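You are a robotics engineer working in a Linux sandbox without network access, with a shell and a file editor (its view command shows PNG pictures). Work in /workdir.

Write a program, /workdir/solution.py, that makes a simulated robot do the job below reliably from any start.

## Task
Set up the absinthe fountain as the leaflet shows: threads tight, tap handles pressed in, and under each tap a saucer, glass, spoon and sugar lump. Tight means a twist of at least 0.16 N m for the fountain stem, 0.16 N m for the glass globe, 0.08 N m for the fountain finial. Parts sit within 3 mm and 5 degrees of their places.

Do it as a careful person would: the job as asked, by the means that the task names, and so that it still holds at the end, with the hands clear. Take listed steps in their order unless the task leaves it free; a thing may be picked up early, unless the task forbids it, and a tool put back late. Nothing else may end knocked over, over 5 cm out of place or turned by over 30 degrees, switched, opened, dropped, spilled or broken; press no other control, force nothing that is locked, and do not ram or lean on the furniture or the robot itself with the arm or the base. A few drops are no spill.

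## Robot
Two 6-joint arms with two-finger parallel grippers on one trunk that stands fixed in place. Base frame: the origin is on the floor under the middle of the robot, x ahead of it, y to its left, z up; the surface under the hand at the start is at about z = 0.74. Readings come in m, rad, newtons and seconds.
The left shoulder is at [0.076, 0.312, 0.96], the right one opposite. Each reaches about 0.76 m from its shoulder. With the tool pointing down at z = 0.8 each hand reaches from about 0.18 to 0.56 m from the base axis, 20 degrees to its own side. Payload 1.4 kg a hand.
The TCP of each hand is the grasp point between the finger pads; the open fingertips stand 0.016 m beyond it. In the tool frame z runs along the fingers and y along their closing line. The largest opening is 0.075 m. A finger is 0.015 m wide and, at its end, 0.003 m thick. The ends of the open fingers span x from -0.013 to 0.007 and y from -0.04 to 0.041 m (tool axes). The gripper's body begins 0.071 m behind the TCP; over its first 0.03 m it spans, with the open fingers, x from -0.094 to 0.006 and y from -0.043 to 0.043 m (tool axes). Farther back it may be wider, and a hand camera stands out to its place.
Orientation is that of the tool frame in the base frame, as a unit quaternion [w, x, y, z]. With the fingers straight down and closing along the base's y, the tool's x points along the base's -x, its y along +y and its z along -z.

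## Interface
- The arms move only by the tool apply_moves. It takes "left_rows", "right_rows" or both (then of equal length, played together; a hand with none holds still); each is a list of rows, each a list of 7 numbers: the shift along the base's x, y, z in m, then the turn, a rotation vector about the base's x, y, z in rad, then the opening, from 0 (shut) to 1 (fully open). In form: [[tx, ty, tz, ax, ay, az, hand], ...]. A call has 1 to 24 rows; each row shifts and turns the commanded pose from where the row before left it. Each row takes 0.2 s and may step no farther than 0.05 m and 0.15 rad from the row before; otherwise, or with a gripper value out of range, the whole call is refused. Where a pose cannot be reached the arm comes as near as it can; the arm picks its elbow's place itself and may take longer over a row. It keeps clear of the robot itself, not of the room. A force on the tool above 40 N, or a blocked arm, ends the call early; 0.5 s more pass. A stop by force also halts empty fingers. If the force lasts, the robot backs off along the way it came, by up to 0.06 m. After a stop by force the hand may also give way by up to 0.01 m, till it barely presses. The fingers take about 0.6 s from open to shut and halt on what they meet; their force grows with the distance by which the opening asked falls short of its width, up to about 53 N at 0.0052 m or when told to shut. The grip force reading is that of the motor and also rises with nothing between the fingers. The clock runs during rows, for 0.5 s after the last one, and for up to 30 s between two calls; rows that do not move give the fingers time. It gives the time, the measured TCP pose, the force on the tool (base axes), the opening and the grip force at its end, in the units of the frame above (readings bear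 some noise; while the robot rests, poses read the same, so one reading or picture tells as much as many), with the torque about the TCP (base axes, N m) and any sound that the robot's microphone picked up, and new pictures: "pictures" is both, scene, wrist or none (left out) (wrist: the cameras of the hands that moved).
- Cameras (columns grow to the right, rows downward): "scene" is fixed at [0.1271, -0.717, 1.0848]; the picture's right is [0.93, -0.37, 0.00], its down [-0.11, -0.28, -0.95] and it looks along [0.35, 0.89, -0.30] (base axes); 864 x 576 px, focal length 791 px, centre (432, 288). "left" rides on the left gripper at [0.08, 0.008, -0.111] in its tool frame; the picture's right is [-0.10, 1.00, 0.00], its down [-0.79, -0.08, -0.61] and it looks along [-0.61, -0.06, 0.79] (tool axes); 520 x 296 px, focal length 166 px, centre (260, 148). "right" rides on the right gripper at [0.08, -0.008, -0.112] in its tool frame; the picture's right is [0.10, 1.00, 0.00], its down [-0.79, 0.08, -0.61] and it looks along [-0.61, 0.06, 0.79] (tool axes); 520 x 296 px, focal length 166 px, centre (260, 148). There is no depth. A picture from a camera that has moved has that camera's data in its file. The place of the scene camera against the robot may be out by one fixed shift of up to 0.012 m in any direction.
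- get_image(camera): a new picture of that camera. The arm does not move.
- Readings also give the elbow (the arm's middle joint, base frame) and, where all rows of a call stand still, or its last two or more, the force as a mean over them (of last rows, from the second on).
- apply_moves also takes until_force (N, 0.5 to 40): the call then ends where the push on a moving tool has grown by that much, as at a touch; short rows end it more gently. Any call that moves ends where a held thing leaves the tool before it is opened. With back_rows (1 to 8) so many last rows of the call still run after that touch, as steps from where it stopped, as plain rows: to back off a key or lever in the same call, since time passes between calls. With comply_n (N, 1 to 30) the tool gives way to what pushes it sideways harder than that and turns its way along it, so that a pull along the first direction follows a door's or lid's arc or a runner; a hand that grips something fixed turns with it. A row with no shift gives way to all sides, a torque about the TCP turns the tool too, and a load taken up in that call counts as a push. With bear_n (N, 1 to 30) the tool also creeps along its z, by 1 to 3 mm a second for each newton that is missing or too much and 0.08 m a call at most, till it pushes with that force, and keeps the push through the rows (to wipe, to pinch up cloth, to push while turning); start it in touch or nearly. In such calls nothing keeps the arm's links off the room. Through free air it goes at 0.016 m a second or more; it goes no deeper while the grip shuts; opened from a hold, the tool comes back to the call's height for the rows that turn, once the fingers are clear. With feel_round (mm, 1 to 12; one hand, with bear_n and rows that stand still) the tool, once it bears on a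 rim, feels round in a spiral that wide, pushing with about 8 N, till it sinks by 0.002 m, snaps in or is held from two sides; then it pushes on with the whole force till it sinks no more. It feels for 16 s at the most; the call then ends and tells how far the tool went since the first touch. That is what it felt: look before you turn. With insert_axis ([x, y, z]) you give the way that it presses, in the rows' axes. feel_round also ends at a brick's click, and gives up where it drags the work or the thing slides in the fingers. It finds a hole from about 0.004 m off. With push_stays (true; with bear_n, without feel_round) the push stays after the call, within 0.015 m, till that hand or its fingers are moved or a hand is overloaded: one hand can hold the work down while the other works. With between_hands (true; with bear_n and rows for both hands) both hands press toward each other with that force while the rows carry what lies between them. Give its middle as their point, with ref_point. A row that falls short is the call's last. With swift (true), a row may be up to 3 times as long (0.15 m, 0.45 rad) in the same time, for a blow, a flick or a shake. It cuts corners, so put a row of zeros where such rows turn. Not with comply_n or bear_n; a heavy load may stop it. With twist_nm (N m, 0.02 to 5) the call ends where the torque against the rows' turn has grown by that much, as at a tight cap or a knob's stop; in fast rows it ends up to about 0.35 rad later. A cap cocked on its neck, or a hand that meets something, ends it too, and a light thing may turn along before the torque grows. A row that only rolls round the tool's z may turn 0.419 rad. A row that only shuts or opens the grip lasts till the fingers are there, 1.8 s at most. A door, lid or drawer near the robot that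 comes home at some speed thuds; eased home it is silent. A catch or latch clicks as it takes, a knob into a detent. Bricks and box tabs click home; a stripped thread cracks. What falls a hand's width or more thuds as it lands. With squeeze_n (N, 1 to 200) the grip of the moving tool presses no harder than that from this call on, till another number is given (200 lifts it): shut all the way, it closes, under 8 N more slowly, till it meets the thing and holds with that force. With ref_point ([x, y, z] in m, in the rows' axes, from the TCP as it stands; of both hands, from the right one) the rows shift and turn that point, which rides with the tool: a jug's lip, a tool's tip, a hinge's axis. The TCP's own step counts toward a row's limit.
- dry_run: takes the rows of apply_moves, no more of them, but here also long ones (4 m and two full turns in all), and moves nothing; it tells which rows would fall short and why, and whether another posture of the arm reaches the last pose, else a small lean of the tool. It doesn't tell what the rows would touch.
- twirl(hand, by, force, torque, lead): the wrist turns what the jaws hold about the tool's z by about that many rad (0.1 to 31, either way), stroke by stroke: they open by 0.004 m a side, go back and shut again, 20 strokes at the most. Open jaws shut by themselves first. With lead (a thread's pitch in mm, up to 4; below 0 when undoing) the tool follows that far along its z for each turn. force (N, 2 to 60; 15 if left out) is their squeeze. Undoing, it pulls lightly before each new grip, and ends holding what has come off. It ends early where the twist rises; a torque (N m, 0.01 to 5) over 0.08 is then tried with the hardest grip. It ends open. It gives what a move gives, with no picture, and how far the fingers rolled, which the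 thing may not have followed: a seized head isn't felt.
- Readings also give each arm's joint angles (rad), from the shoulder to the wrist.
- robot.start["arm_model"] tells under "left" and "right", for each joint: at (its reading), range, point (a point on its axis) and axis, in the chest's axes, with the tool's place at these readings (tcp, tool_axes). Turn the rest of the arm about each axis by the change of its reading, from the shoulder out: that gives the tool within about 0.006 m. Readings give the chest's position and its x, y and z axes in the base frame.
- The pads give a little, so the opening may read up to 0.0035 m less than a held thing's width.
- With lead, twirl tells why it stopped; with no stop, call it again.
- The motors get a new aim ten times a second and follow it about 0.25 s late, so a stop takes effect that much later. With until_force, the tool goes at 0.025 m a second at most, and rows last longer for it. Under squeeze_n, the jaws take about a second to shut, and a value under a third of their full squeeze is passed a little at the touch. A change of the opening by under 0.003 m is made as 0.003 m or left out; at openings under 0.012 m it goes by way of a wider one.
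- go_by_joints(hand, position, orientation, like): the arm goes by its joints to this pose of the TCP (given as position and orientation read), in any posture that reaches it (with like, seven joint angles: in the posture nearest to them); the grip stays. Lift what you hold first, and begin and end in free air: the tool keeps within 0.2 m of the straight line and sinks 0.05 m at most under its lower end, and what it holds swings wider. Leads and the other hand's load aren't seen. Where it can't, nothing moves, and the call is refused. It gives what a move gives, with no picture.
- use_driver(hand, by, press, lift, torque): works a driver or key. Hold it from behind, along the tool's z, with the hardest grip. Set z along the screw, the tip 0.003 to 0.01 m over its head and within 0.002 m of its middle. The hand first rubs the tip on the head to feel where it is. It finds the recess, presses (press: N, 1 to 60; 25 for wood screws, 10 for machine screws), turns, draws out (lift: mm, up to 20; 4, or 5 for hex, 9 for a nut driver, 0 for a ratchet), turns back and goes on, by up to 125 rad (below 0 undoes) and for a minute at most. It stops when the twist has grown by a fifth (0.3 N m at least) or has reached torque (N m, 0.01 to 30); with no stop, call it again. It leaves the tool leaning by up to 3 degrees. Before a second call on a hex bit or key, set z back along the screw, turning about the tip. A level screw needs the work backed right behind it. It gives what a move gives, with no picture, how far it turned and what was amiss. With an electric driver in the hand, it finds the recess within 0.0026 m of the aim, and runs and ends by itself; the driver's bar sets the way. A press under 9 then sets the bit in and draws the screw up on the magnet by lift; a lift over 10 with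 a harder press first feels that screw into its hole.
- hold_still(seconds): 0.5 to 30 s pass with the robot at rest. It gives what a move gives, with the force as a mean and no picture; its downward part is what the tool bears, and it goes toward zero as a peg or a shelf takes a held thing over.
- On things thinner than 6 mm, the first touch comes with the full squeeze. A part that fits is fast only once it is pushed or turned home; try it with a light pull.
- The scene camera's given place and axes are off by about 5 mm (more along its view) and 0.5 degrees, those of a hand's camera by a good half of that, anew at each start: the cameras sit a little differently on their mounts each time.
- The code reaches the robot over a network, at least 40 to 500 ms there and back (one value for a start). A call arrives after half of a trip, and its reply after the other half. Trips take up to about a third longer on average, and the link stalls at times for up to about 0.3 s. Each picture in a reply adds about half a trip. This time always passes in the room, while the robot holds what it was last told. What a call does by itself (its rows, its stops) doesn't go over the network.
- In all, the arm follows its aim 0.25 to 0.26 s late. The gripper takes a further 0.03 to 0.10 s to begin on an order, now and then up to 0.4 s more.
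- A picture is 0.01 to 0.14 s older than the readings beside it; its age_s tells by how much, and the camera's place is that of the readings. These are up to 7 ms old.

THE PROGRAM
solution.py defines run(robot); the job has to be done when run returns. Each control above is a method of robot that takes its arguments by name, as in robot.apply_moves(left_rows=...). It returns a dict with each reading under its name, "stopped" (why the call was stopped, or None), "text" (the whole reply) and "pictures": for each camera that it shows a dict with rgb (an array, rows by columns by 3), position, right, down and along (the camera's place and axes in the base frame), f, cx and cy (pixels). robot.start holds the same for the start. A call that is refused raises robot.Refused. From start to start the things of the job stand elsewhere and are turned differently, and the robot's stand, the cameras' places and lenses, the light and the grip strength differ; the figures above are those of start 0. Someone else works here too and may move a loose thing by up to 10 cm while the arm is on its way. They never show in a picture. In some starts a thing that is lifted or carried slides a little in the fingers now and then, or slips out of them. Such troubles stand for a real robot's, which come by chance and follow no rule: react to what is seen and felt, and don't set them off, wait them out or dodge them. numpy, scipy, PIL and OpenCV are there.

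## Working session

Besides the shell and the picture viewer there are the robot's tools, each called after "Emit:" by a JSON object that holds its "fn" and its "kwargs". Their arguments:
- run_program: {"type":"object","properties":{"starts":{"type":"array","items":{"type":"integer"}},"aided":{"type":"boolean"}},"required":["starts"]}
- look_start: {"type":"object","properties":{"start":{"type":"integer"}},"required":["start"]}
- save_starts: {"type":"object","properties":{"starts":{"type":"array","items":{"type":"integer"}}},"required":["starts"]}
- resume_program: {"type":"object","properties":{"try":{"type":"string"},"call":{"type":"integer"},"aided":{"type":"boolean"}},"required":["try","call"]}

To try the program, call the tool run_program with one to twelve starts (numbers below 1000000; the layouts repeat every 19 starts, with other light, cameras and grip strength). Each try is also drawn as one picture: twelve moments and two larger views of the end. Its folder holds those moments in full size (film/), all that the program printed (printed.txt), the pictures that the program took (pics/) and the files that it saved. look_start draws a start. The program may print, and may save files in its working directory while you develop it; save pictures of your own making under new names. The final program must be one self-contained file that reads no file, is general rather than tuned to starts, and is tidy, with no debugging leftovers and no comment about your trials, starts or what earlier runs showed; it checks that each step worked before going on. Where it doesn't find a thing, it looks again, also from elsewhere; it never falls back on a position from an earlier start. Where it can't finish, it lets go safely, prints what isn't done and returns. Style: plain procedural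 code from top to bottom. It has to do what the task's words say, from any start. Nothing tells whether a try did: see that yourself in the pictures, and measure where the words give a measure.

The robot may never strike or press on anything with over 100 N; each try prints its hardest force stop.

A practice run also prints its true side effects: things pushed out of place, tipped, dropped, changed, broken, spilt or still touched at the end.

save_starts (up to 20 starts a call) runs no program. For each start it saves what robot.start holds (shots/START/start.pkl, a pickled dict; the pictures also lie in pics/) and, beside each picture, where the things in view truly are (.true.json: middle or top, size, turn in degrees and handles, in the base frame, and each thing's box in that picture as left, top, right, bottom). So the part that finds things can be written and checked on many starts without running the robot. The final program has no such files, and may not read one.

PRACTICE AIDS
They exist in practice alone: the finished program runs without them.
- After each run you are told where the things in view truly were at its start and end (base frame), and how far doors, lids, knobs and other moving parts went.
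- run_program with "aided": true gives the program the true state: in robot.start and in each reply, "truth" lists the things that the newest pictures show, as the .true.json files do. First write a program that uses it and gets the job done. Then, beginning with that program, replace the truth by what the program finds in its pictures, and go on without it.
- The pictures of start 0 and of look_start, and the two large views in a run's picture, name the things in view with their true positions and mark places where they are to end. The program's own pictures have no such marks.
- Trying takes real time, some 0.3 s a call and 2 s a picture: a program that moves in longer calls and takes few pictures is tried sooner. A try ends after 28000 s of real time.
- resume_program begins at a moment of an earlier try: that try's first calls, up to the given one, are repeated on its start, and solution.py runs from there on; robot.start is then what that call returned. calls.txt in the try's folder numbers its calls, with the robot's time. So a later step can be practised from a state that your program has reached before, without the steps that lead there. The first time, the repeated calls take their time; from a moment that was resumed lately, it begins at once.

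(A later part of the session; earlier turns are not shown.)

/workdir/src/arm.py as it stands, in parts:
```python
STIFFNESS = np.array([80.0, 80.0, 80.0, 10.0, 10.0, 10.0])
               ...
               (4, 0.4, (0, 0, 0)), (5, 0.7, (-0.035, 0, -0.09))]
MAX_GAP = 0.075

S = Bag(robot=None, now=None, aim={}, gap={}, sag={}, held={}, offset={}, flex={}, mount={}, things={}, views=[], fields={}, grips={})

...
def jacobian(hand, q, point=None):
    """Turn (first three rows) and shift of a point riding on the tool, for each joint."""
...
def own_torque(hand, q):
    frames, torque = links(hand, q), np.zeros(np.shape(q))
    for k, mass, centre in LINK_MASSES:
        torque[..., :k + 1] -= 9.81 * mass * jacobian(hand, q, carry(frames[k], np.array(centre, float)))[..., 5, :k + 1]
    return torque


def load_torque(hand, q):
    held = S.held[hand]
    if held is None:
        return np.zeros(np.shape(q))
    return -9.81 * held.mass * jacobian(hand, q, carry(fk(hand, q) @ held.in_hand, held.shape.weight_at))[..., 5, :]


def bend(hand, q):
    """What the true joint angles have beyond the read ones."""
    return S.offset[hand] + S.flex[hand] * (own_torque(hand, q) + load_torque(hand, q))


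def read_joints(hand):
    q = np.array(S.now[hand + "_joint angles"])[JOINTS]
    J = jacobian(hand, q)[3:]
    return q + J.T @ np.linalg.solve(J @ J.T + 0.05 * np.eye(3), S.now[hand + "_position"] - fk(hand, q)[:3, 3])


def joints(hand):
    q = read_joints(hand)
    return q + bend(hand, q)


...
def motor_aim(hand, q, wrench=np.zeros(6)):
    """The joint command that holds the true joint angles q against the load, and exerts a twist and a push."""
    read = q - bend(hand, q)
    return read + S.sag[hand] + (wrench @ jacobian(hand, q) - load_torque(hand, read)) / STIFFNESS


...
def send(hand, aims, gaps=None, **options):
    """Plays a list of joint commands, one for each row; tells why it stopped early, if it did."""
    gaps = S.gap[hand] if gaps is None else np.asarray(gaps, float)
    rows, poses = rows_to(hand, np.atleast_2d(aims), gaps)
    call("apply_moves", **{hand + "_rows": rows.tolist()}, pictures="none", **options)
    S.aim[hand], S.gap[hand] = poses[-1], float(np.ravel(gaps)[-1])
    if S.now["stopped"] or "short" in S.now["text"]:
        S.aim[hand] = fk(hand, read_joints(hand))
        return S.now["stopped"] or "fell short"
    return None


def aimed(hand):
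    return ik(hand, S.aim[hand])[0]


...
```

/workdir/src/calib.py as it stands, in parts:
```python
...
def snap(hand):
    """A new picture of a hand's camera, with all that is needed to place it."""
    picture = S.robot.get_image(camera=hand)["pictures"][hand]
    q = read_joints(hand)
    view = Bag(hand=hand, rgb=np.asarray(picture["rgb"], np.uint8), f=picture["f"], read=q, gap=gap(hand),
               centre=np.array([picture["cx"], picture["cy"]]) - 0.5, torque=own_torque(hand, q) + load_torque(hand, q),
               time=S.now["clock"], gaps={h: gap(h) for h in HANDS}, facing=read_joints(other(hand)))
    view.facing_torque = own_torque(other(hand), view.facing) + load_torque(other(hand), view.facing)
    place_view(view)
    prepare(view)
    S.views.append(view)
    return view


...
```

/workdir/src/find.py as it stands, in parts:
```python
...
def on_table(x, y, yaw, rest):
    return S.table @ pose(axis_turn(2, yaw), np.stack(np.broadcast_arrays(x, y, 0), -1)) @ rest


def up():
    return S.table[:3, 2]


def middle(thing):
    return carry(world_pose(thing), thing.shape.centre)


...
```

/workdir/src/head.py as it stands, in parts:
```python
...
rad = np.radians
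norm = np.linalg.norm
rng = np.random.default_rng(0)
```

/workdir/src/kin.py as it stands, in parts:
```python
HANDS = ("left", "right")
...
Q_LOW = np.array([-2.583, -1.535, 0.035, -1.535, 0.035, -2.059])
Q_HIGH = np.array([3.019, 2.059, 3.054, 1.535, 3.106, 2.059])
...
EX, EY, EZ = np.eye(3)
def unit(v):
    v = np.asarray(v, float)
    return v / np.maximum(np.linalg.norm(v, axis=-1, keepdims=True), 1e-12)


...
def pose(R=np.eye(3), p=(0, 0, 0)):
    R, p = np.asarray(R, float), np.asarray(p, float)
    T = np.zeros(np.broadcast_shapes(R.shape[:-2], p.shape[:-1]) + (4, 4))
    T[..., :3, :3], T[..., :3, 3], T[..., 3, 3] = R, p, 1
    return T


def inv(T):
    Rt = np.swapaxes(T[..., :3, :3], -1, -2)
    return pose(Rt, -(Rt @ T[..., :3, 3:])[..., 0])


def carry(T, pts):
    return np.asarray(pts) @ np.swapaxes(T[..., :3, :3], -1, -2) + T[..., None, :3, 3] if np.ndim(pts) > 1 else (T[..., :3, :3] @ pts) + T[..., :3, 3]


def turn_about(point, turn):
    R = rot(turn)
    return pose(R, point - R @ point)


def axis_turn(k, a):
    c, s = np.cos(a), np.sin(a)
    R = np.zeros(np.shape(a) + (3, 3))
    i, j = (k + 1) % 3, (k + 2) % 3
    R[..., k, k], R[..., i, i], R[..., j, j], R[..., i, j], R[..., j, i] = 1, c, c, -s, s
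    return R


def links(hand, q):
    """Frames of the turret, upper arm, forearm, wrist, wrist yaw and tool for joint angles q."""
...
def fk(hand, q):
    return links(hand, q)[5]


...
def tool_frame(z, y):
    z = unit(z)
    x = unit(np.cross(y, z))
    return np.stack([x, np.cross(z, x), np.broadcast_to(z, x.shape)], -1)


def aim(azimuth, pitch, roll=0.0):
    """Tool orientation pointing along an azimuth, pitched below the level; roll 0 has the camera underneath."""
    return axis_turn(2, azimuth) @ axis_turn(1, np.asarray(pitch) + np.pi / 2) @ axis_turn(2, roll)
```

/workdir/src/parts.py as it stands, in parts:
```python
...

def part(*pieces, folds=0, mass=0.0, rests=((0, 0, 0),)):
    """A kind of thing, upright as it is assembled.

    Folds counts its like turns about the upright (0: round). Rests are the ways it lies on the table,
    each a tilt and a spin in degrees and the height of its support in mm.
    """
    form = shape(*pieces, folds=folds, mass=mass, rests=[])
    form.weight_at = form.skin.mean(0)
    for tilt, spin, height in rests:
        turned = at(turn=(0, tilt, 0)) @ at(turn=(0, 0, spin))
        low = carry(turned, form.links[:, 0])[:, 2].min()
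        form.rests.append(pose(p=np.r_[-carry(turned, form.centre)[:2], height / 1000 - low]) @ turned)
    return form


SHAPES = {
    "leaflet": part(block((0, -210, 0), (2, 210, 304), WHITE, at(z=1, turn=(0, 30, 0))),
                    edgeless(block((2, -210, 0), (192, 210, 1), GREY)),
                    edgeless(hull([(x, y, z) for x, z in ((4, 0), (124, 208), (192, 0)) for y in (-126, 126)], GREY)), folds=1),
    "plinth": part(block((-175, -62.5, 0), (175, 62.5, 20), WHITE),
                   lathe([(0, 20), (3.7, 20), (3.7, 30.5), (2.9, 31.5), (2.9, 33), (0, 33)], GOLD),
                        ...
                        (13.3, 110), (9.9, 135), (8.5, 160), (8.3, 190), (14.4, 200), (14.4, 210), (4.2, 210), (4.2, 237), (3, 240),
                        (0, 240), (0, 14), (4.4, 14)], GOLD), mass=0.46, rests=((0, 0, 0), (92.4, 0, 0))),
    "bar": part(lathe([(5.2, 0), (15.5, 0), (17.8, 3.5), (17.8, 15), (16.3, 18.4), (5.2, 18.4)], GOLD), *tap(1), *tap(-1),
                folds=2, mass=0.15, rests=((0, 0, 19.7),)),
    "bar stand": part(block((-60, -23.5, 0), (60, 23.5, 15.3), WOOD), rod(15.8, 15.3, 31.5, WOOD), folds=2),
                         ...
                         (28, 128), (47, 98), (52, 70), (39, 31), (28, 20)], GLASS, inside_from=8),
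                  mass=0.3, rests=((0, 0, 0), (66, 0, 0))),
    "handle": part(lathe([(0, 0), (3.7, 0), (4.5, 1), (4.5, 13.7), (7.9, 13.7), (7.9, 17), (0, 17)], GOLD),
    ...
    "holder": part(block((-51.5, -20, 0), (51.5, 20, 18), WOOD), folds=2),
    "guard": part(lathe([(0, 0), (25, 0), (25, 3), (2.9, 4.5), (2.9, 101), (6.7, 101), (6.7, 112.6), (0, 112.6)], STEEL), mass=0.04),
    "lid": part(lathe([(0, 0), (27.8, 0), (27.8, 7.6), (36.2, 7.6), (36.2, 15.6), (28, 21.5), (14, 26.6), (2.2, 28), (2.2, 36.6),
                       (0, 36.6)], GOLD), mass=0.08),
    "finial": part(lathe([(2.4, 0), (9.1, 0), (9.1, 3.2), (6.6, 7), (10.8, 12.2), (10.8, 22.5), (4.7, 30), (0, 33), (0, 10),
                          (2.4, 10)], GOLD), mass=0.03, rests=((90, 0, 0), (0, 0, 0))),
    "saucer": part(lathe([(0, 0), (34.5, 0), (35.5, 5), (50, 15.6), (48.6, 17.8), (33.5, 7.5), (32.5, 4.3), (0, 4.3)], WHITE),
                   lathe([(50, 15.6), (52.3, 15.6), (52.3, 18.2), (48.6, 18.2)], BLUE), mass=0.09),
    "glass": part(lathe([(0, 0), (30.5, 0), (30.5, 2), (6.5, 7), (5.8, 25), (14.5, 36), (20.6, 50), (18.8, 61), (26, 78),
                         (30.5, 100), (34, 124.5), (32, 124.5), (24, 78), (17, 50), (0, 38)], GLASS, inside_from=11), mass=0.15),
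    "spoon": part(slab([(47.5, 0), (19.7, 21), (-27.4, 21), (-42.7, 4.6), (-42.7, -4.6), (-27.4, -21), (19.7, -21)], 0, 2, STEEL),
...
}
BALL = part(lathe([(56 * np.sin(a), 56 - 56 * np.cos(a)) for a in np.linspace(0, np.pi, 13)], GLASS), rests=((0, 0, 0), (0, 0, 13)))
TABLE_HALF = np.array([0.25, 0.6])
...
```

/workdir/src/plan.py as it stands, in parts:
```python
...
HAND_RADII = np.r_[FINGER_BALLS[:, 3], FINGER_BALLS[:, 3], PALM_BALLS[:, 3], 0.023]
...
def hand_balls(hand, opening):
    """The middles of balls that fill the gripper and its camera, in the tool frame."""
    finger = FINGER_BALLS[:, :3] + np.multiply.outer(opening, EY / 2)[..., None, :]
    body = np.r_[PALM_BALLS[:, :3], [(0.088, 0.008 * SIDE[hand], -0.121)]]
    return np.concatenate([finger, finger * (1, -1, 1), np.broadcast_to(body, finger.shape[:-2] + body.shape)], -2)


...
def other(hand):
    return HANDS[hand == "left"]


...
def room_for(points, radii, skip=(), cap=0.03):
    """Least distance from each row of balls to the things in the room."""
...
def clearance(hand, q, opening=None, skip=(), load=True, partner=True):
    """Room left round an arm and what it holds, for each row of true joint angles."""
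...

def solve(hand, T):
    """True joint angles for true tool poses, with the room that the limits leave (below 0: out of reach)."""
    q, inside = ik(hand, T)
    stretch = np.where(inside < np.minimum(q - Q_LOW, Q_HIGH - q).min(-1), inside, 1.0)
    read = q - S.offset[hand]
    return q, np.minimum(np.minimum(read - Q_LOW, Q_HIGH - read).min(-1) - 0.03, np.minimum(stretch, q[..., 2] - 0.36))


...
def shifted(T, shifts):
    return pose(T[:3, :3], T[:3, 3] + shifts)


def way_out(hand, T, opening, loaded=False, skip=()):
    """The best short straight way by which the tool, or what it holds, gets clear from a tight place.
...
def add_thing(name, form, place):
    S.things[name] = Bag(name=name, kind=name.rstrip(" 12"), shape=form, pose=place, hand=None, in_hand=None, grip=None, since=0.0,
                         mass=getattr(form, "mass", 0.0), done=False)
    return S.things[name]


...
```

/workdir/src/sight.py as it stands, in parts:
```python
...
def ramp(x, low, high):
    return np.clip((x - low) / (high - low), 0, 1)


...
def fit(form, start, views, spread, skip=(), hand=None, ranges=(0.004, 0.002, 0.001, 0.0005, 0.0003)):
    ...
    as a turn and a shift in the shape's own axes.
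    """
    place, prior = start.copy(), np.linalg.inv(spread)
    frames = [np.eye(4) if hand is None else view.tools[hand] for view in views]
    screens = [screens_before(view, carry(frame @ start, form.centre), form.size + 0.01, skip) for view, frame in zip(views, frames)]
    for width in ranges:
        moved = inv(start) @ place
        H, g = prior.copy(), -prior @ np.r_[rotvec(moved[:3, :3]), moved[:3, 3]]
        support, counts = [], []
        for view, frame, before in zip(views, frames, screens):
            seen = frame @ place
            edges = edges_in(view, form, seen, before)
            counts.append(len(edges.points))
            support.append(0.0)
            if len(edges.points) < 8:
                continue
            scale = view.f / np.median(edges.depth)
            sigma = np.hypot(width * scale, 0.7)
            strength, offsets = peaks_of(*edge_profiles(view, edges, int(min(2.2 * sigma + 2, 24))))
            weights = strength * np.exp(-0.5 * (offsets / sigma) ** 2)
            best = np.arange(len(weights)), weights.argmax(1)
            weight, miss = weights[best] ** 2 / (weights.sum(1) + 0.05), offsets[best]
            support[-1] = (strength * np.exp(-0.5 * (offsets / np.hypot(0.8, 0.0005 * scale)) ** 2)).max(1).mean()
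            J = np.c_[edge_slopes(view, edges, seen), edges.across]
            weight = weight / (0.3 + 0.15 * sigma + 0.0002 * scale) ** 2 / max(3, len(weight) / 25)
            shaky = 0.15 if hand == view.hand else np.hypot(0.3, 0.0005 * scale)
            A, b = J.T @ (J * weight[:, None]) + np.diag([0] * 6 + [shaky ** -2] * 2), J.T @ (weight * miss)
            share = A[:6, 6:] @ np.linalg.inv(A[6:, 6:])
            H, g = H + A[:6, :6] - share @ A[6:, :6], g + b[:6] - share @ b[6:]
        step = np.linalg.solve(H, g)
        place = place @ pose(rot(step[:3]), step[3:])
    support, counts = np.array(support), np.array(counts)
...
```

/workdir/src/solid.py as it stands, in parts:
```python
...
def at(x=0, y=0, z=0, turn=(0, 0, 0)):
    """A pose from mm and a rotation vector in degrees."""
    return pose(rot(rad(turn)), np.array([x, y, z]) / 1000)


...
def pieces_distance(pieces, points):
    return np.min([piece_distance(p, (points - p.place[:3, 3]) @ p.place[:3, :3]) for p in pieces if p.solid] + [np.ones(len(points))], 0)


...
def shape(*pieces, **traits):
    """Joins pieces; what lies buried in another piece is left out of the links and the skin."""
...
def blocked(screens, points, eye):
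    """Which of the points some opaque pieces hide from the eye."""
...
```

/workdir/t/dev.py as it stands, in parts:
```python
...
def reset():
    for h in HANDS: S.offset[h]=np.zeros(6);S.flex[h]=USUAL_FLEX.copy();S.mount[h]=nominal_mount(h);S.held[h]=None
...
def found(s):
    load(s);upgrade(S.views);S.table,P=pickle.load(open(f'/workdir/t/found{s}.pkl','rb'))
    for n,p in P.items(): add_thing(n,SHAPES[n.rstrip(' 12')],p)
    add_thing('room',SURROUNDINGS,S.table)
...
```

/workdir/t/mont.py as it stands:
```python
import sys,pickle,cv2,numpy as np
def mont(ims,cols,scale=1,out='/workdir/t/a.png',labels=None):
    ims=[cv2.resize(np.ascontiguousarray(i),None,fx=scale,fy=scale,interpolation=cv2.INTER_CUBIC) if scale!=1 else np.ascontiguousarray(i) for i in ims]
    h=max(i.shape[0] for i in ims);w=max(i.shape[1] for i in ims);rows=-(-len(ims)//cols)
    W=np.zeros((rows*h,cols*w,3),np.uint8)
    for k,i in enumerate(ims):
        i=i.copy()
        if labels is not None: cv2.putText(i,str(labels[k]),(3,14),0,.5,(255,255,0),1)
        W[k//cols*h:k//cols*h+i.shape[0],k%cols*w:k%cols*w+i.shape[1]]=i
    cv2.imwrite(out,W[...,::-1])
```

View /workdir/t/a.png

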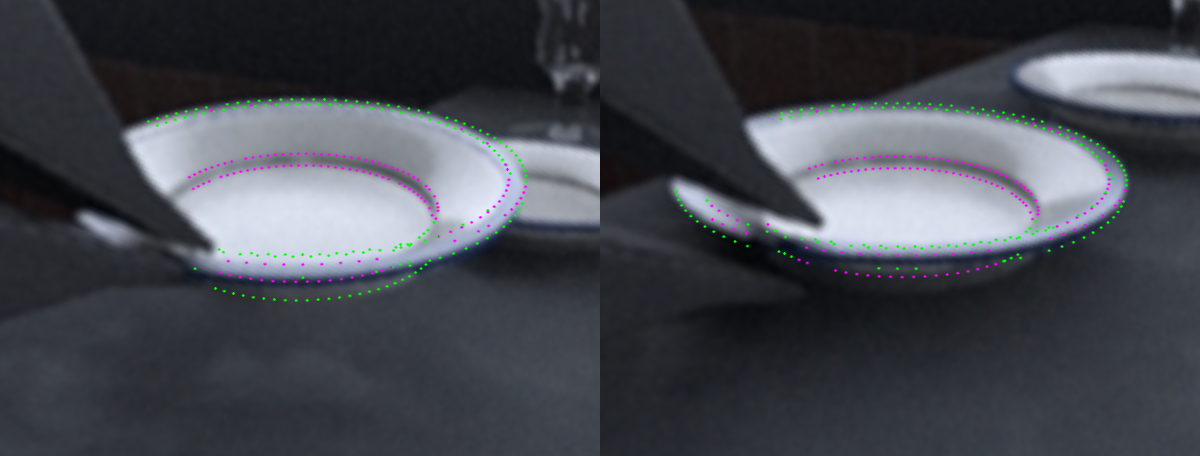

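```bash
cd /workdir; python3 - <<'E'
import re
def sub(f,a,b):
    s=open(f).read();assert a in s,(f,a);open(f,'w').write(s.replace(a,b,1))
p='src/parts.py'
sub(p,'folds=2, mass=0.15, rests=((0, 0, 19.7),)','folds=2, mass=0.19, rests=((0, 0, 19.7),)')
sub(p,'mass=0.3, rests=((0, 0, 0), (66, 0, 0))','mass=0.43, balance=52, rests=((0, 0, 0), (66, 0, 0))')
sub(p,'GOLD), mass=0.46,','GOLD), mass=0.46, balance=96,')
sub(p,'STEEL), mass=0.04)','STEEL), mass=0.06)')
sub(p,'GOLD), mass=0.08)','GOLD), mass=0.14)')
sub(p,'GOLD), mass=0.03,','GOLD), mass=0.04,')
sub(p,'BLUE), mass=0.09)','BLUE), mass=0.12)')
sub(p,'inside_from=11), mass=0.15)','inside_from=11), mass=0.21)')
sub(p,'def part(*pieces, folds=0, mass=0.0, rests','def part(*pieces, folds=0, mass=0.0, balance=None, rests')
sub(p,'''    Folds counts its like turns about the upright (0: round). Rests are the ways it lies on the table,
    each a tilt and a spin in degrees and the height of its support in mm.''','''    Folds counts its like turns about the upright (0: round), and balance is the height of its centre of weight in mm.
    Rests are the ways it lies on the table, each a tilt and a spin in degrees and the height of its support in mm.''')
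sub(p,'form.weight_at = form.skin.mean(0)','form.weight_at = form.skin.mean(0) if balance is None else balance / 1000 * EZ')
p='src/arm.py'
sub(p,'''def load_torque(hand, q):
    held = S.held[hand]
    if held is None:
        return np.zeros(np.shape(q))
    return -9.81 * held.mass * jacobian(hand, q, carry(fk(hand, q) @ held.in_hand, held.shape.weight_at))[..., 5, :]


def bend(hand, q):
    """What the true joint angles have beyond the read ones."""
    return S.offset[hand] + S.flex[hand] * (own_torque(hand, q) + load_torque(hand, q))
''','''def weight_torque(hand, q, form, places):
    return -9.81 * form.mass * jacobian(hand, q, carry(places, form.weight_at))[..., 5, :]


def load_torque(hand, q):
    held = S.held[hand]
    return weight_torque(hand, q, held.shape, fk(hand, q) @ held.in_hand) if held else np.zeros(np.shape(q))


def told_joints(hand, q, torque):
    """The joint command at which the true angles are q, under outside torques."""
    return q - S.offset[hand] - S.flex[hand] * (own_torque(hand, q - S.offset[hand]) + torque) - torque / STIFFNESS
''')
sub(p,'''def joints(hand):
    q = read_joints(hand)
    return q + bend(hand, q)
''','''def borne_torque(hand):
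    """The torques that bend an arm now: its own weight, and what holds the joints off their command."""
    q = read_joints(hand)
    return own_torque(hand, q) + STIFFNESS * (q - aimed(hand))


def joints(hand):
    return read_joints(hand) + S.offset[hand] + S.flex[hand] * borne_torque(hand)
''')
sub(p,'''    read = q - bend(hand, q)
    return read + S.sag[hand] + (wrench @ jacobian(hand, q) - load_torque(hand, read)) / STIFFNESS
''','''    return told_joints(hand, q, load_torque(hand, q) - wrench @ jacobian(hand, q)) + S.sag[hand]
''')
sub(p,'''        S.aim[hand] = fk(hand, read_joints(hand))
        return''','''        q = read_joints(hand)
        S.aim[hand], S.sag[hand] = fk(hand, q - load_torque(hand, q) / STIFFNESS), np.zeros(6)
        return''')
sub(p,'MAX_GAP = 0.075\n','MAX_GAP = 0.075\nMAX_LAG = 0.075\n')
p='src/calib.py'
sub(p,'torque=own_torque(hand, q) + load_torque(hand, q),','torque=borne_torque(hand),')
sub(p,'''facing=read_joints(other(hand)))
    view.facing_torque = own_torque(other(hand), view.facing) + load_torque(other(hand), view.facing)
''','''facing=read_joints(other(hand)),
               facing_torque=borne_torque(other(hand)))
''')
sub(p,'''    q = read_joints(hand)
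    view = Bag(hand=hand, rgb=np.asarray(picture["rgb"], np.uint8), f=picture["f"], read=q,''','''    view = Bag(hand=hand, rgb=np.asarray(picture["rgb"], np.uint8), f=picture["f"], read=read_joints(hand),''')
p='src/plan.py'
sub(p,'''    read = q - S.offset[hand]
    return q, np.minimum(np.minimum(read - Q_LOW, Q_HIGH - read).min(-1) - 0.03, np.minimum(stretch, q[..., 2] - 0.36))
''','''    room = np.minimum(within_limits(q - S.offset[hand]), np.minimum(stretch, q[..., 2] - 0.36))
    held = S.held[hand]
    return q, np.minimum(room, laden_room(hand, q, held.shape, T @ held.in_hand)) if held else room
''')
sub(p,'''def solve(hand, T):''','''def within_limits(q):
    return np.minimum(q - Q_LOW, Q_HIGH - q).min(-1) - 0.03


def laden_room(hand, q, form, places):
    """The room that is left when a load makes the arm sag: an arm too far off its command counts as blocked."""
    told = told_joints(hand, q, weight_torque(hand, q, form, places))
    return np.minimum(within_limits(told), 12 * (MAX_LAG - norm(fk(hand, told)[..., :3, 3] - fk(hand, q)[..., :3, 3], axis=-1)))


def solve(hand, T):''')
sub(p,'''since=0.0,
                         mass=getattr(form, "mass", 0.0), done=False)''','''since=0.0,
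                         done=False)''')
E
cat > src/grip.py <<'E'
def across(low, high, width, cost=0.0):
    """A hold across a round part's axis, between two heights."""
    return (0, 0, low), (0, 0, high), EY, width, cost


HOLDS = {
    "stem": [across(34, 46, 18.2, 0.3), across(80, 100, 30.4), across(105, 150, 22, 0.5), across(155, 183, 17), across(204, 206, 28.8)],
    "bar": [((0, 0, 10), (0, 0, 12), (np.sin(a), np.cos(a), 0), 35.6, 0.0) for a in rad([-35, -20, 0, 20, 35])]
           + [((28, 0, 9.2), (45, 0, 9.2), (0, np.cos(a), np.sin(a)), 9.8, 1.5) for a in rad([-30, 0, 30])],
    "washer": [across(1.5, 1.5, 31.8)],
    "globe": [across(1, 4, 50), across(133, 138, 65.6)],
    "handle": [((0, 0, 24), (0, 0, 29), EX, 22.4, 0.0), ((0, 0, 26), (0, 0, 29), EY, 5.4, 0.0)],
    "guard": [across(106, 110, 13.4), across(106, 110, 13.4), across(60, 90, 5.8, 0.3)],
    "lid": [across(33, 34, 4.4)],
    "crowned lid": [across(44, 47, 21.6)],
    "finial": [across(16, 19, 21.6)],
    "saucer": [((0, 46, 14.5), (0, 48, 15.9), (0, -0.575, 0.818), 3.0, 0.0)],
    "glass": [across(48, 52, 41.2), across(14, 19, 12, 0.3), across(84, 100, 59, 0.6), across(116, 121, 66.5, 1.2)],
    "spoon": [((-62, 0, 1), (-50, 0, 1), EY, 10.2, 0.0), ((-22, 0, 1), (-14, 0, 1), EY, 42, 0.5)],
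    "sugar": [((0, 0, 9), (0, 0, 12), EY, 15.6, 0.0)],
}
SPARES = {"saucer": (3.3, 4), "guard": (4, 6), "lid": (4, 6), "sugar": (4, 6)}
PAD = np.array([(x, 0, z) for z in (16, 13, 10, 7, 4, 0, -4, -9, -15, -22, -29) for x in np.linspace(6, -9 - 0.7 * (16 - z), 7)]) / 1000
CORNER_BALLS = [0, 4, 47, 53, 54, 58, 101, 107, -1]


def grips_of(thing, count=2400):
    """Many ways to hold a kind of thing: tool poses in its frame, with widths, openings and costs."""
    kind = thing.kind
    if kind not in S.grips:
        choice = rng.integers(len(HOLDS[kind]), size=count)
        low, high, closing, width, cost = (np.array(column, float)[choice] for column in zip(*HOLDS[kind]))
        contact, closing = (low + rng.uniform(size=(count, 1)) * (high - low)) / 1000, unit(closing) * rng.choice([-1, 1], (count, 1))
        R = tool_frame(np.cross(closing, rng.normal(size=(count, 3))), closing)
        depth = rng.choice([0.013, 0.012, 0.01, 0.008, 0.005, 0.001, -0.003], count)
        frames = pose(R, contact - R[..., 0] * (0.25 * depth - 0.005)[:, None] - R[..., 2] * depth[:, None])
        width, spare = width / 1000, rng.choice(SPARES.get(kind, (5, 7, 11)), count) / 1000

        def room(points):
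            return pieces_distance(thing.shape.pieces, carry(frames, points).reshape(-1, 3)).reshape(count, -1)

        bite = room(np.concatenate([PAD + np.outer(side * width / 2, EY)[:, None] for side in (-1, 1)], 1)).min(1)
        width, opening = width - 2 * bite, np.minimum(width - 2 * bite + 2 * spare, MAX_GAP)
        free = (room(hand_balls("left", opening)) - HAND_RADII).min(1)
        kept = (np.abs(bite) < (0.003 if kind in ("stem", "glass") else 0.0012)) & (free > (0.001 if kind in SPARES else 0.003))
        cost = cost + 1.2 * ramp(depth, 0.007, 0.014) ** 2 + 0.3 * ramp(depth, 0.002, -0.004) + 0.8 * ramp(free, 0.009, 0.003)
        S.grips[kind] = Bag(frames=frames[kept], contact=contact[kept], width=width[kept], opening=opening[kept], cost=cost[kept])
    return S.grips[kind]


def grip_number(grips, k):
    return Bag(frame=grips.frames[k], contact=grips.contact[k], width=grips.width[k], opening=grips.opening[k])


def like_places(form, place, count=24):
    """The places at which a thing looks the same as at this one."""
    count = form.folds or count
    return place @ pose(axis_turn(2, np.arange(count) * 2 * np.pi / count))


def site(form, place, entry=None, skip=(), turn=0.0, slack=((0, 0),), count=24):
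    """Where a thing is or is to go.

    It comes straight down from the height of the entry, may touch the things in skip and has then to be turned clockwise.
    Slack lists tilts about the level and heights at which it may be let go instead, each with a cost.
    """
    places, costs = [], []
    for (tilt, lift), like in product(slack, like_places(form, place, count)):
        places.append(shifted(like, lift * up()) @ turn_about(form.centre, tilt * EX))
        costs.append(6 * abs(tilt) + 100 * lift)
    checks = [pose(p=(entry or 0.02) * up())] + [turn_about(place[:3, 3], -turn * up())] * (turn > 0)
    return Bag(places=np.array(places), costs=np.array(costs), checks=checks, entry=entry, skip=skip, turn=turn)


def strain(form, places, contact, closing):
    """The cost of the turning load that a thing's weight puts on a grip."""
    moment = 9.81 * form.mass * np.cross(form.weight_at - contact, places[..., 2, :3])
    return 5 * np.abs((moment * closing).sum(-1)) + 2 * norm(moment, axis=-1)


def posture_cost(q, reach):
    return 1.5 * ramp(reach, 0.25, 0) ** 2 + 0.15 * (q[..., 4] - np.pi / 2) ** 2 + 0.08 * q[..., 5] ** 2


def hold_costs(hand, thing, where, allowed=None, most=1200):
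    """For each grip of a thing, the least cost of holding it so at a site, and at which of the site's places."""
    grips = grips_of(thing)
    allowed = np.arange(len(grips.cost)) if allowed is None else allowed
    costs = np.full((len(where.places), len(grips.cost)), np.inf)
    T = where.places[:, None] @ grips.frames[allowed]
    q, reach = solve(hand, T)
    p, g = np.nonzero(reach > 0)
    T, q, reach, g = T[p, g], q[p, g], reach[p, g], allowed[g]
    for check in where.checks:
        reach = np.minimum(reach, solve(hand, check @ T)[1])
    lowest = carry(inv(S.table) @ T, hand_balls(hand, grips.opening[g])[:, CORNER_BALLS])[..., 2] - HAND_RADII[CORNER_BALLS]
    cost = where.costs[p] + grips.cost[g] / 2 + strain(thing.shape, where.places[p], grips.contact[g], grips.frames[g, :3, 1])
    kept = np.nonzero((lowest.min(1) > 0.001) & (reach > 0))[0]
    kept = kept[np.argsort((cost + posture_cost(q, reach))[kept] + rng.exponential(1.0, len(kept)))[:most]]
    if len(kept):
        p, g, q = p[kept], g[kept], q[kept]
        reach = np.minimum(reach[kept], laden_room(hand, q, thing.shape, where.places[p]))
        room = clearance(hand, q, grips.opening[g], (thing.name,), load=False, partner=False)
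        costs[p, g] = np.where((room > 0.0005) & (reach > 0), cost[kept] + posture_cost(q, reach) + 1.5 * ramp(room, 0.008, 0.001) ** 2, np.inf)
    return costs.min(0), where.places[costs.argmin(0)]


def passage(hand, thing, place, grip, where):
    """How the empty hand gets to a thing at a place, and how the thing gets away from there; or None."""
    T, kept = place @ grip.frame, (thing.pose, thing.in_hand, S.held[hand])
    thing.pose, S.held[hand] = place, None
    empty = way_out(hand, T, grip.opening)
    thing.in_hand, S.held[hand] = inv(grip.frame), thing
    loaded = None
    if empty and where.entry is None:
        loaded = way_out(hand, T, grip.width, True, where.skip)
    elif empty:
        shifts = np.outer(np.linspace(0, where.entry, int(where.entry / 0.008) + 2)[1:], up())
        turned = [turn_about(place[:3, 3], -share * where.turn * up()) @ shifted(T, shifts[0]) for share in (0.3, 0.6, 1)]
        q, reach = solve(hand, np.concatenate([shifted(T, shifts), turned]))
        room = min(clearance(hand, q, grip.width, load=False, partner=False).min(),
                   clearance(hand, q, grip.width, where.skip, partner=False).min())
        loaded = Bag(shifts=shifts, cost=posture_cost(q, reach).max() / 2) if reach.min() > 0 and room > 0.0005 else None
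    thing.pose, thing.in_hand, S.held[hand] = kept
    return Bag(place=place, empty=empty.shifts, loaded=loaded.shifts, cost=empty.cost + loaded.cost) if loaded else None


def best_move(hand, thing, here, source, there, target, tries=14):
    """The best grip that works at two sites, given the hold costs of both."""
    grips, total, best = grips_of(thing), source[0] + target[0], None
    for _ in range(tries):
        k = total.argmin()
        if total[k] >= (best.cost - 1.2 if best else np.inf):
            break
        grip = grip_number(grips, k)
        start = passage(hand, thing, source[1][k], grip, here)
        end = start and passage(hand, thing, target[1][k], grip, there)
        if end and (not best or total[k] + start.cost + end.cost < best.cost):
            best = Bag(hand=hand, grip=grip, start=start, end=end, site=there, cost=total[k] + start.cost + end.cost)
        total = total + 0.5 * (norm(source[1][:, :3] @ grips.frames - source[1][k, :3] @ grip.frame, axis=(1, 2)) < 0.25)
        total[k] = np.inf
    return best


def free_spots(thing, count=2000):
    """Places on the table, or in a recess of the plinth, where a thing could be put down."""
    form, plinth = thing.shape, S.things["plinth"]
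    rests = np.array([pose(p=-carry(rest, form.links[:, 0])[:, 2].min() * EZ) @ rest for rest in form.rests])
    x, y = (rng.uniform(-1, 1, (count, 2)) * TABLE_HALF).T
    places = on_table(x, y, rng.uniform(-np.pi, np.pi, count), rests[rng.integers(len(rests), size=count)])
    points = carry(places, form.skin[::len(form.skin) // 60 + 1])
    local = carry(inv(S.table), points)
    inside = ((np.abs(local[..., :2]) < TABLE_HALF - 0.03).all(-1) | (local[..., 2] > 0.012)).all(1) & (local[..., 0].max(1) < TABLE_HALF[0] - 0.04)
    places = places[inside][room_for(points[inside], 0.0, (thing.name, "room")) > 0.018]
    recesses = plinth.pose @ np.array([at(x, 0, 17) for x in (-117.5, 117.5) if thing.kind in ("globe", "stem", "glass", "guard", "crowned lid")]).reshape(-1, 4, 4)
    return [r for r in recesses if room_for(carry(r, form.skin), 0.0, (thing.name, "room", "plinth")) > 0.018] + list(places)


def likely_grips(costs, count=60):
    return np.argsort(costs + rng.exponential(0.5, len(costs)))[:min(count, np.isfinite(costs).sum())]


def plan_move(thing, goal, hands=HANDS):
    """The next move that brings a thing to its goal: straight there, or to a free spot from which it gets on better."""
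    here = site(thing.shape, thing.pose)
    sources = {hand: hold_costs(hand, thing, here) for hand in HANDS}
    targets = {hand: hold_costs(hand, thing, goal) for hand in hands} if goal else {}
    moves = [best_move(hand, thing, here, sources[hand], goal, targets[hand]) for hand in targets]
    best = min(filter(None, moves), key=lambda move: move.cost, default=None)
    limit = best.cost if best else np.inf
    if limit < 8:
        return best
    first = {hand: likely_grips(costs) for hand, (costs, _) in sources.items()}
    last = {hand: likely_grips(costs) for hand, (costs, _) in targets.items()}
    stops = []
    for spot in free_spots(thing)[:140]:
        there = site(thing.shape, spot, 0.03, ("room", "plinth"), count=16)
        brought = [(hand, hold_costs(hand, thing, there, first[hand], 30)) for hand in HANDS if len(first[hand])]
        cost, hand, brought = min([((held[0] + sources[hand][0]).min(), hand, held) for hand, held in brought] + [(np.inf, "", None)])
        if cost < np.inf:
            onward = [(taker, hold_costs(taker, thing, there, last[taker], 30)) for taker in last if len(last[taker])]
            rest, taker, taken = min([((held[0] + targets[taker][0]).min(), taker, held) for taker, held in onward] + [(np.inf, "", None)])
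            aside = norm(carry(spot, thing.shape.centre) - middle(S.things["plinth"]))
            stops.append(Bag(site=there, hand=hand, brought=brought, taker=taker, taken=taken,
                             cost=cost + min(rest, 12 + (20 * aside + (spot[2, 2] < 0.9) if goal else -5 * aside))))
    for stop in sorted(stops, key=lambda stop: stop.cost)[:14]:
        if 0.6 * stop.cost + 3 < limit:
            move = best_move(stop.hand, thing, here, sources[stop.hand], stop.site, stop.brought, 6)
            onward = move and stop.taken and best_move(stop.taker, thing, stop.site, stop.taken, goal, targets[stop.taker], 5)
            cost = 0.6 * (move.cost + (onward.cost if onward else stop.cost + 12)) + 1.5 if move else np.inf
            if cost < limit:
                best, limit = move, cost
    return best
E
python3 - <<'E'
p='/workdir/src/parts.py';s=open(p).read()
s=s.replace('''BALL = part(''','''SHAPES["crowned lid"] = part(*SHAPES["lid"].pieces, Bag(**{**vars(SHAPES["finial"].pieces[0]), "place": at(z=28)}), mass=0.18)
BALL = part(''');open(p,'w').write(s)
E
cat > t/g1.py <<'E'
exec(open('/workdir/t/dev.py').read())
T10=[(0,0),(.2,.001),(-.2,.001)]
STEPS=[('stem',(0,0,25,0),dict(entry=.025,skip=('plinth',),turn=1.0),['left']),('bar',(0,0,230,0),dict(entry=.042,skip=('stem',)),HANDS),('washer',(0,0,250,0),dict(entry=.02,skip=('stem','bar'),slack=[(0,0),(0,.003)]),HANDS),
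('globe',(0,0,256,0),dict(entry=.018,skip=('stem','washer','bar'),turn=1.0),['left']),
('handle 1',(86,0,242,0),dict(entry=.02,skip=('bar',)),HANDS),('handle 2',(-86,0,242,0),dict(entry=.02,skip=('bar',)),HANDS),('guard',(0,0,272,0),dict(entry=.125,skip=('globe',),slack=[(0,.003),(0,.008),(0,.013)]),HANDS),
('finial',None,dict(entry=.015,skip=('lid',)),HANDS),('lid',(0,0,383.8,0),dict(entry=.018,skip=('globe','guard')),HANDS),
('saucer 1',(117.5,0,17,0),dict(entry=.02,skip=('plinth',),slack=[(0,0),(0,.002)]),HANDS),('saucer 2',(-117.5,0,17,0),dict(entry=.02,skip=('plinth',),slack=[(0,0),(0,.002)]),HANDS),('glass 1',(117.5,0,21.3,0),dict(entry=.025,skip=('saucer 1','plinth')),HANDS),('glass 2',(-117.5,0,21.3,0),dict(entry=.025,skip=('saucer 2','plinth')),HANDS),
('spoon 1',(117.5,0,145.8,90),dict(entry=.015,skip=('glass 1',)),HANDS),('spoon 2',(-117.5,0,145.8,90),dict(entry=.015,skip=('glass 2',)),HANDS),('sugar 1',(117.5,0,148.3,0),dict(entry=.012,skip=('spoon 1','glass 1'),slack=T10),HANDS),('sugar 2',(-117.5,0,148.3,0),dict(entry=.012,skip=('spoon 2','glass 2'),slack=T10),HANDS)]
def desc(m,w):
    T=w.place@m.grip.frame;return '%.0f'%np.degrees(np.arcsin(-T[2,2]))
if __name__=='__main__':
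  for s in eval(sys.argv[1]):
    found(s);pl=S.things['plinth']
    if pl.pose[1,0]>0: pl.pose=pl.pose@at(turn=(0,0,180))
    for n,g,o,hands in STEPS:
        t=S.things[n];G=pl.pose@at(*g[:3],(0,0,g[3])) if g else S.things['lid'].pose@at(z=32);t0=time.time()
        if n=='lid': del S.things['finial'];t.kind='crowned lid';t.shape=SHAPES[t.kind]
        if len(sys.argv)<3 or n.rstrip(' 12') in sys.argv[2:]:
            goal=site(t.shape,G,**o);out=[];worst=0
            for k in range(4):
                m=plan_move(t,goal,hands)
                if not m: out.append('NONE');worst=99;break
                out.append('%s c%.1f z%.0f p%s/%s'%(m.hand[0],m.cost,m.grip.contact[2]*1000,desc(m,m.start),desc(m,m.end)));t.pose=m.end.place;worst=max(worst,m.cost)
                if m.site is goal: break
                out[-1]+=' @%.2f,%.2f%s'%(*middle(t)[:2],'u' if t.pose[2,2]>.9 else 'l')
            if worst>float(os.environ.get('W',0)) or len(out)>2: print('%2d %-9s %4.1fs %s'%(s,n,time.time()-t0,' => '.join(out)));sys.stdout.flush()
        t.pose=G
E
time python3 t/g1.py "[0,5]"
```

```text
 0 stem       5.7s l c5.7 z40 p56/43 @0.46,-0.26l => r c0.7 z93 p74/14 @0.49,0.13u => l c0.6 z93 p25/25
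 0 bar        1.6s l c0.9 z11 p46/46
 0 washer     1.4s l c0.8 z2 p66/65
 0 globe      3.4s r c4.1 z3 p49/47 @0.55,-0.19l => l c3.4 z136 p21/2
 0 handle 1   0.9s l c3.2 z27 p82/-7
 0 handle 2   1.1s r c4.1 z26 p89/89 @0.44,0.02l => l c3.7 z26 p89/90 @0.36,0.58l => l c3.1 z27 p82/-7
 0 guard     17.9s l c1.0 z109 p20/21 @0.48,0.36u => l c1.1 z108 p15/15 @0.48,0.36u => l c1.2 z109 p16/16 @0.48,0.36u => l c1.1 z106 p21/21 @0.48,0.36u
 0 finial     1.3s l c1.4 z17 p63/29
 0 lid        1.1s l c0.4 z47 p37/37
 0 saucer 1   2.1s l c3.4 z16 p35/36
 0 saucer 2   1.6s l c3.2 z16 p35/35
 0 glass 1    1.4s l c4.3 z120 p12/12
 0 glass 2    1.3s l c2.0 z87 p15/15
 0 spoon 1    0.9s l c1.1 z1 p56/56
 0 spoon 2    0.3s l c1.1 z1 p55/56
 0 sugar 1    1.3s r c3.5 z11 p38/38
 0 sugar 2   16.7s r c1.9 z12 p72/73 @0.49,0.02u => l c2.2 z11 p87/86 @0.39,0.56u => l c5.4 z12 p56/55
 5 stem       0.9s l c1.1 z175 p10/10
 5 bar        0.5s l c0.9 z11 p46/46
 5 washer     2.5s l c0.9 z2 p61/60
 5 globe      3.2s r c3.3 z136 p42/1 @0.48,0.11u => l c1.8 z138 p18/18
 5 handle 1   2.2s r c5.3 z24 p77/76 @0.42,0.01l => r c3.0 z27 p85/-10
 5 handle 2   0.8s r c4.2 z26 p83/80 @0.34,0.13l => l c4.6 z27 p83/-7
 5 guard     22.2s r c1.0 z109 p25/25 @0.48,0.11u => l c1.1 z108 p16/16 @0.48,0.11u => r c1.1 z109 p22/22 @0.48,0.11u => r c1.1 z108 p16/16 @0.48,0.11u
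 5 finial     2.1s r c2.1 z17 p55/36
 5 lid        2.4s l c0.5 z45 p43/42
 5 saucer 1   1.8s l c3.2 z16 p35/36
 5 saucer 2   1.4s l c3.4 z16 p35/36
 5 glass 1    0.6s l c1.8 z88 p15/15
 5 glass 2    0.7s l c2.4 z93 p36/37
 5 spoon 1    0.4s l c1.3 z1 p56/56
 5 spoon 2    0.3s l c1.2 z1 p56/56
 5 sugar 1    1.7s r c2.9 z12 p47/46
 5 sugar 2    5.6s r c1.9 z10 p85/84 @0.36,-0.16u => l c3.8 z10 p68/69
real	1m52.837s
user	1m15.722s
sys	0m1.261s
```

```bash
cd /workdir; cat > t/q4.py <<'E'
exec(open('/workdir/t/dev.py').read())
reset();P=np.arange(-60,130,1.)
print('      ',*['%9.2f'%r for r in np.arange(.25,.78,.05)])
for z in (.76,.8,.85,.9,1.0,1.06,1.13,1.17,1.21,1.24,1.26,1.28):
    row=[]
    for r in np.arange(.25,.78,.05):
        ok=solve('left',pose(aim(0,rad(P)),(.06+r,.3,z)))[1]>0
        row.append('%4d..%-3d'%(P[ok].min(),P[ok].max()) if ok.any() else '    -    ')
    print('%.2f  '%z,*row)
for s in range(19):
    found(s);p=S.things['plinth'].pose[:3,3];print(s,'rL %.2f rR %.2f z %.3f'%(np.hypot(p[0]-.06,p[1]-.3),np.hypot(p[0]-.06,p[1]+.3),p[2]),np.degrees(S.offset['left'][3]).round(1),np.degrees(S.offset['right'][3]).round(1),end=' | ')
E
python3 t/q4.py
```

```text
            0.25      0.30      0.35      0.40      0.45      0.50      0.55      0.60      0.65      0.70      0.75
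0.76     46..129   32..129   27..120   22..110   17..99    12..87     5..75    -2..63   -11..51   -24..37    -2..11 
0.80     44..129   30..127   22..117   18..108   13..98     8..86     3..74    -4..62   -12..50   -31..37   -13..17 
0.85     37..129   27..121   15..112   12..104    8..94     4..83    -1..72    -7..60   -15..48   -38..35   -21..18 
0.90     27..120   20..113    7..106    5..98     2..90    -1..79    -6..68   -11..57   -18..46   -44..33   -28..16 
1.00      2..96     0..93   -10..89   -10..83   -11..77   -13..68   -16..58   -21..47   -27..37   -38..25   -36..9  
1.06    -12..81   -13..80   -20..77   -19..73   -19..67   -21..59   -23..50   -27..40   -33..30   -56..18   -38..2  
1.13    -28..64   -33..65   -31..64   -29..60   -29..55   -30..47   -32..39   -36..30   -42..20   -57..9    -37..-10
1.17    -39..56   -40..57   -37..56   -35..53   -34..47   -35..40   -37..32   -41..24   -48..14   -57..2       -    
1.21    -51..47   -45..48   -42..48   -40..45   -40..39   -40..32   -43..25   -46..17   -55..8    -56..-5      -    
1.24    -54..41   -49..42   -46..42   -44..39   -44..33   -44..27   -47..20   -51..12   -60..2    -53..-12     -    
1.26    -56..37   -52..38   -49..37   -47..34   -46..29   -47..23   -50..16   -54..8    -60..-2   -51..-17     -    
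1.28    -58..33   -54..34   -51..33   -49..29   -49..24   -50..19   -52..12   -58..4    -60..-6   -47..-24     -    
0 rL 0.43 rR 0.69 z 0.735 -1.9 -4.1 | 1 rL 0.44 rR 0.67 z 0.735 -1.0 4.3 | 2 rL 0.30 rR 0.70 z 0.740 4.4 -3.0 | 3 rL 0.38 rR 0.69 z 0.738 0.5 -0.1 | 4 rL 0.42 rR 0.61 z 0.734 -3.8 1.1 | 5 rL 0.42 rR 0.67 z 0.735 0.5 -1.1 | 6 rL 0.36 rR 0.66 z 0.738 1.6 3.6 | 7 rL 0.36 rR 0.55 z 0.737 -3.0 -0.1 | 8 rL 0.37 rR 0.72 z 0.734 -0.8 -3.1 | 9 rL 0.36 rR 0.68 z 0.738 1.0 2.4 | 10 rL 0.39 rR 0.68 z 0.734 -1.4 1.0 | 11 rL 0.43 rR 0.70 z 0.735 -0.2 -1.7 | 12 rL 0.37 rR 0.72 z 0.738 1.6 0.6 | 13 rL 0.33 rR 0.64 z 0.737 0.4 3.2 | 14 rL 0.32 rR 0.59 z 0.741 5.6 1.7 | 15 rL 0.37 rR 0.72 z 0.737 1.9 0.1 | 16 rL 0.43 rR 0.70 z 0.735 1.0 1.0 | 17 rL 0.39 rR 0.67 z 0.735 -1.1 -3.1 | 18 rL 0.33 rR 0.65 z 0.736 0.8 1.6 | 
```

```bash
cd /workdir; cat > t/g2.py <<'E'
exec(open('/workdir/t/g1.py').read().split("if __name__")[0])
s=int(sys.argv[1]);found(s);pl=S.things['plinth']
if pl.pose[1,0]>0: pl.pose=pl.pose@at(turn=(0,0,180))
for n,g,o,hands in STEPS:
    t=S.things[n];G=pl.pose@at(*g[:3],(0,0,g[3])) if g else S.things['lid'].pose@at(z=32)
    if n=='lid': del S.things['finial'];t.kind='crowned lid';t.shape=SHAPES[t.kind]
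    if n==sys.argv[2]:
        gr=grips_of(t);print(len(gr.cost),'grips')
        for w,where in (('source',site(t.shape,t.pose)),('goal',site(t.shape,G,**o))):
          for h in HANDS:
            c,p=hold_costs(h,t,where);I=np.argsort(c)[:min(np.isfinite(c).sum(),int(sys.argv[3]) if len(sys.argv)>3 else 6)];print(w,h,np.isfinite(c).sum())
            for k in I:
                T=p[k]@gr.frames[k];ps=passage(h,t,p[k],grip_number(gr,k),where);t0=t.pose;t.pose=p[k];e=way_out(h,T,gr.opening[k]);t.pose=t0;q,r=solve(h,T)
                print('   c%.1f'%c[k],(gr.contact[k]*1000).round(),'pitch %.0f az %.0f'%(np.degrees(np.arcsin(-T[2,2])),np.degrees(np.arctan2(T[1,2],T[0,2]))),'depth %.0f'%(1000*carry(inv(gr.frames[k]),gr.contact[k])[2]),'reach %.2f'%r,'room %.1f'%(1000*clearance(h,q,gr.opening[k],(n,),partner=False)[0]),'empty',e and round(e.cost,1),'all',ps and round(ps.cost,1))
        break
    t.pose=G
E
python3 t/g2.py 0 guard
```

```text
1632 grips
source left 259
   c0.2 [  0.   0. 106.] pitch 49 az -45 depth 5 reach 0.74 room 30.0 empty 0.2 all 0.4
   c0.2 [  0.   0. 110.] pitch 53 az -45 depth 5 reach 0.57 room 30.0 empty 0.2 all 0.4
   c0.2 [  0.   0. 106.] pitch 36 az -45 depth 5 reach 1.00 room 30.0 empty 0.2 all 0.4
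   c0.2 [  0.   0. 107.] pitch 53 az -45 depth 5 reach 0.54 room 30.0 empty 0.2 all 0.4
   c0.2 [  0.   0. 108.] pitch 19 az -44 depth 5 reach 0.83 room 19.3 empty 0.2 all 0.4
   c0.2 [  0.   0. 109.] pitch 14 az -44 depth 5 reach 0.68 room 8.4 empty 0.2 all 0.4
source right 463
   c0.2 [  0.   0. 106.] pitch 80 az 16 depth 5 reach 0.45 room 30.0 empty 0.2 all 0.4
   c0.2 [  0.   0. 108.] pitch 76 az 16 depth 5 reach 0.57 room 30.0 empty 0.2 all 0.4
   c0.2 [  0.   0. 110.] pitch 61 az 16 depth 5 reach 1.00 room 30.0 empty 0.2 all 0.4
   c0.2 [  0.   0. 110.] pitch 54 az 16 depth 5 reach 1.00 room 30.0 empty 0.2 all 0.4
   c0.2 [  0.   0. 110.] pitch 53 az 16 depth 5 reach 1.00 room 30.0 empty 0.2 all 0.4
   c0.2 [  0.   0. 106.] pitch 49 az 16 depth 5 reach 1.00 room 30.0 empty 0.2 all 0.4
goal left 0
goal right 0
```

```bash
cd /workdir; cat t/f2.py; python3 - <<'E'
def sub(f,a,b):
    s=open(f).read();assert a in s,(f,a);open(f,'w').write(s.replace(a,b,1))
p='src/sight.py'
sub(p,'''        support, counts = [], []
''','''        support, counts = [], []
''')
sub(p,'''            support[-1] = (strength * np.exp(-0.5 * (offsets / np.hypot(0.8, 0.0005 * scale)) ** 2)).max(1).mean()
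''','''            support[-1] = (strength * np.exp(-0.5 * (offsets / np.hypot(0.8, 0.0005 * scale)) ** 2)).max(1).mean()
''')
p='src/grip.py'
sub(p,'''        frames = pose(R, contact - R[..., 0] * (0.25 * depth - 0.005)[:, None] - R[..., 2] * depth[:, None])
''','''        aside = np.where(rng.uniform(size=count) < 0.3, 0.001, 0.25 * depth - 0.005)
        frames = pose(R, contact - R[..., 0] * aside[:, None] - R[..., 2] * depth[:, None])
''')
sub(p,'''+ 0.8 * ramp(free, 0.009, 0.003)
''','''+ 0.8 * ramp(free, 0.009, 0.003) + 0.8 * (aside > 0)
''')
E
```

```text
exec(open('/workdir/t/dev.py').read())
DEBUG=len(sys.argv)>2
NAMES={'marble plinth':'plinth','tap bar':'bar','rubber washer':'washer','ice guard':'guard','fountain lid':'lid','bistro saucer':'saucer','absinthe glass':'glass','absinthe spoon':'spoon','sugar lump':'sugar','fountain stem':'stem','glass globe':'globe','fountain finial':'finial'}
ORD=['plinth','leaflet','saucer 1','saucer 2','holder','bar','bar stand','rack','washer','washer stand','lid','stem','dish','finial','handle 1','handle 2','spoon 1','spoon 2','globe','glass 1','glass 2','guard','sugar 1','sugar 2']
for s in eval(sys.argv[1]):
    load(s);V=upgrade(S.views);S.table=pose(rot([0.0,0.015,0]),(0,0,0.743));find_table(V);out=[];t0=time.time()
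    for n in ORD:
        k=n.rstrip(' 12');t=time.time();low,high=-TABLE_HALF-.02,TABLE_HALF+.02
        if k=='sugar': c=carry(inv(S.table),S.things['dish'].pose[:3,3])[:2];low,high=c-.03,c+.03
        r=search(k,V,low,high)
        if not r or r.score<.15: out.append((n,None));continue
        th=add_thing(n,SHAPES[k],r.place)
        out.append((n,r,time.time()-t))
        if k in('plinth','dish'): level_table()
    tr=[(NAMES[t['name']],np.array(t['centre'])) for t in truth(s) if t['name'] in NAMES]
    P=[];Q=[]
    for n,t in S.things.items():
        c=[p for k,p in tr if k==t.kind]
        if c:
            p=min(c,key=lambda p:norm(p-middle(t)));t.true=p
            if norm(p-middle(t))<.04: P.append(middle(t));Q.append(p)
    P,Q=np.array(P),np.array(Q);Rr=Rotation.align_vectors(Q-Q.mean(0),P-P.mean(0))[0]
    print('start',s,'%.0fs'%(time.time()-t0),' '.join('%2d'%(o[1].score*100) if o[1] else '--' for o in out))
    print('   heights',[(n[:3],round(1000*carry(inv(S.table),t.pose[:3,3])[2],1)) for n,t in S.things.items() if t.kind in ('plinth','saucer','lid','dish','holder','rack','guard','glass','leaflet')].__repr__().replace('np.float64','').replace("'",'').replace('(','').replace(')','').replace(',',''),'plinth tilt',np.degrees((inv(S.table)@S.things['plinth'].pose)[:2,2]).round(2))
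    for o in out:
        if o[1] is None: continue
        n,r,dt=o;t=S.things[n];e=norm((Rr.apply(middle(t)-P.mean(0))+Q.mean(0)-t.true)[:2])*1000 if hasattr(t,'true') else -1
        if DEBUG or e>4: print('   %-12s sup%.2f p%.2f sc%.2f err %.0f  %.1fs'%(n,r.support,r.paint,r.score,e,dt),(carry(inv(S.table),middle(t))*1000).round())
    sys.stdout.flush()
    pickle.dump((S.table,{n:t.pose for n,t in S.things.items()}),open(f'/workdir/t/found{s}.pkl','wb'))
```

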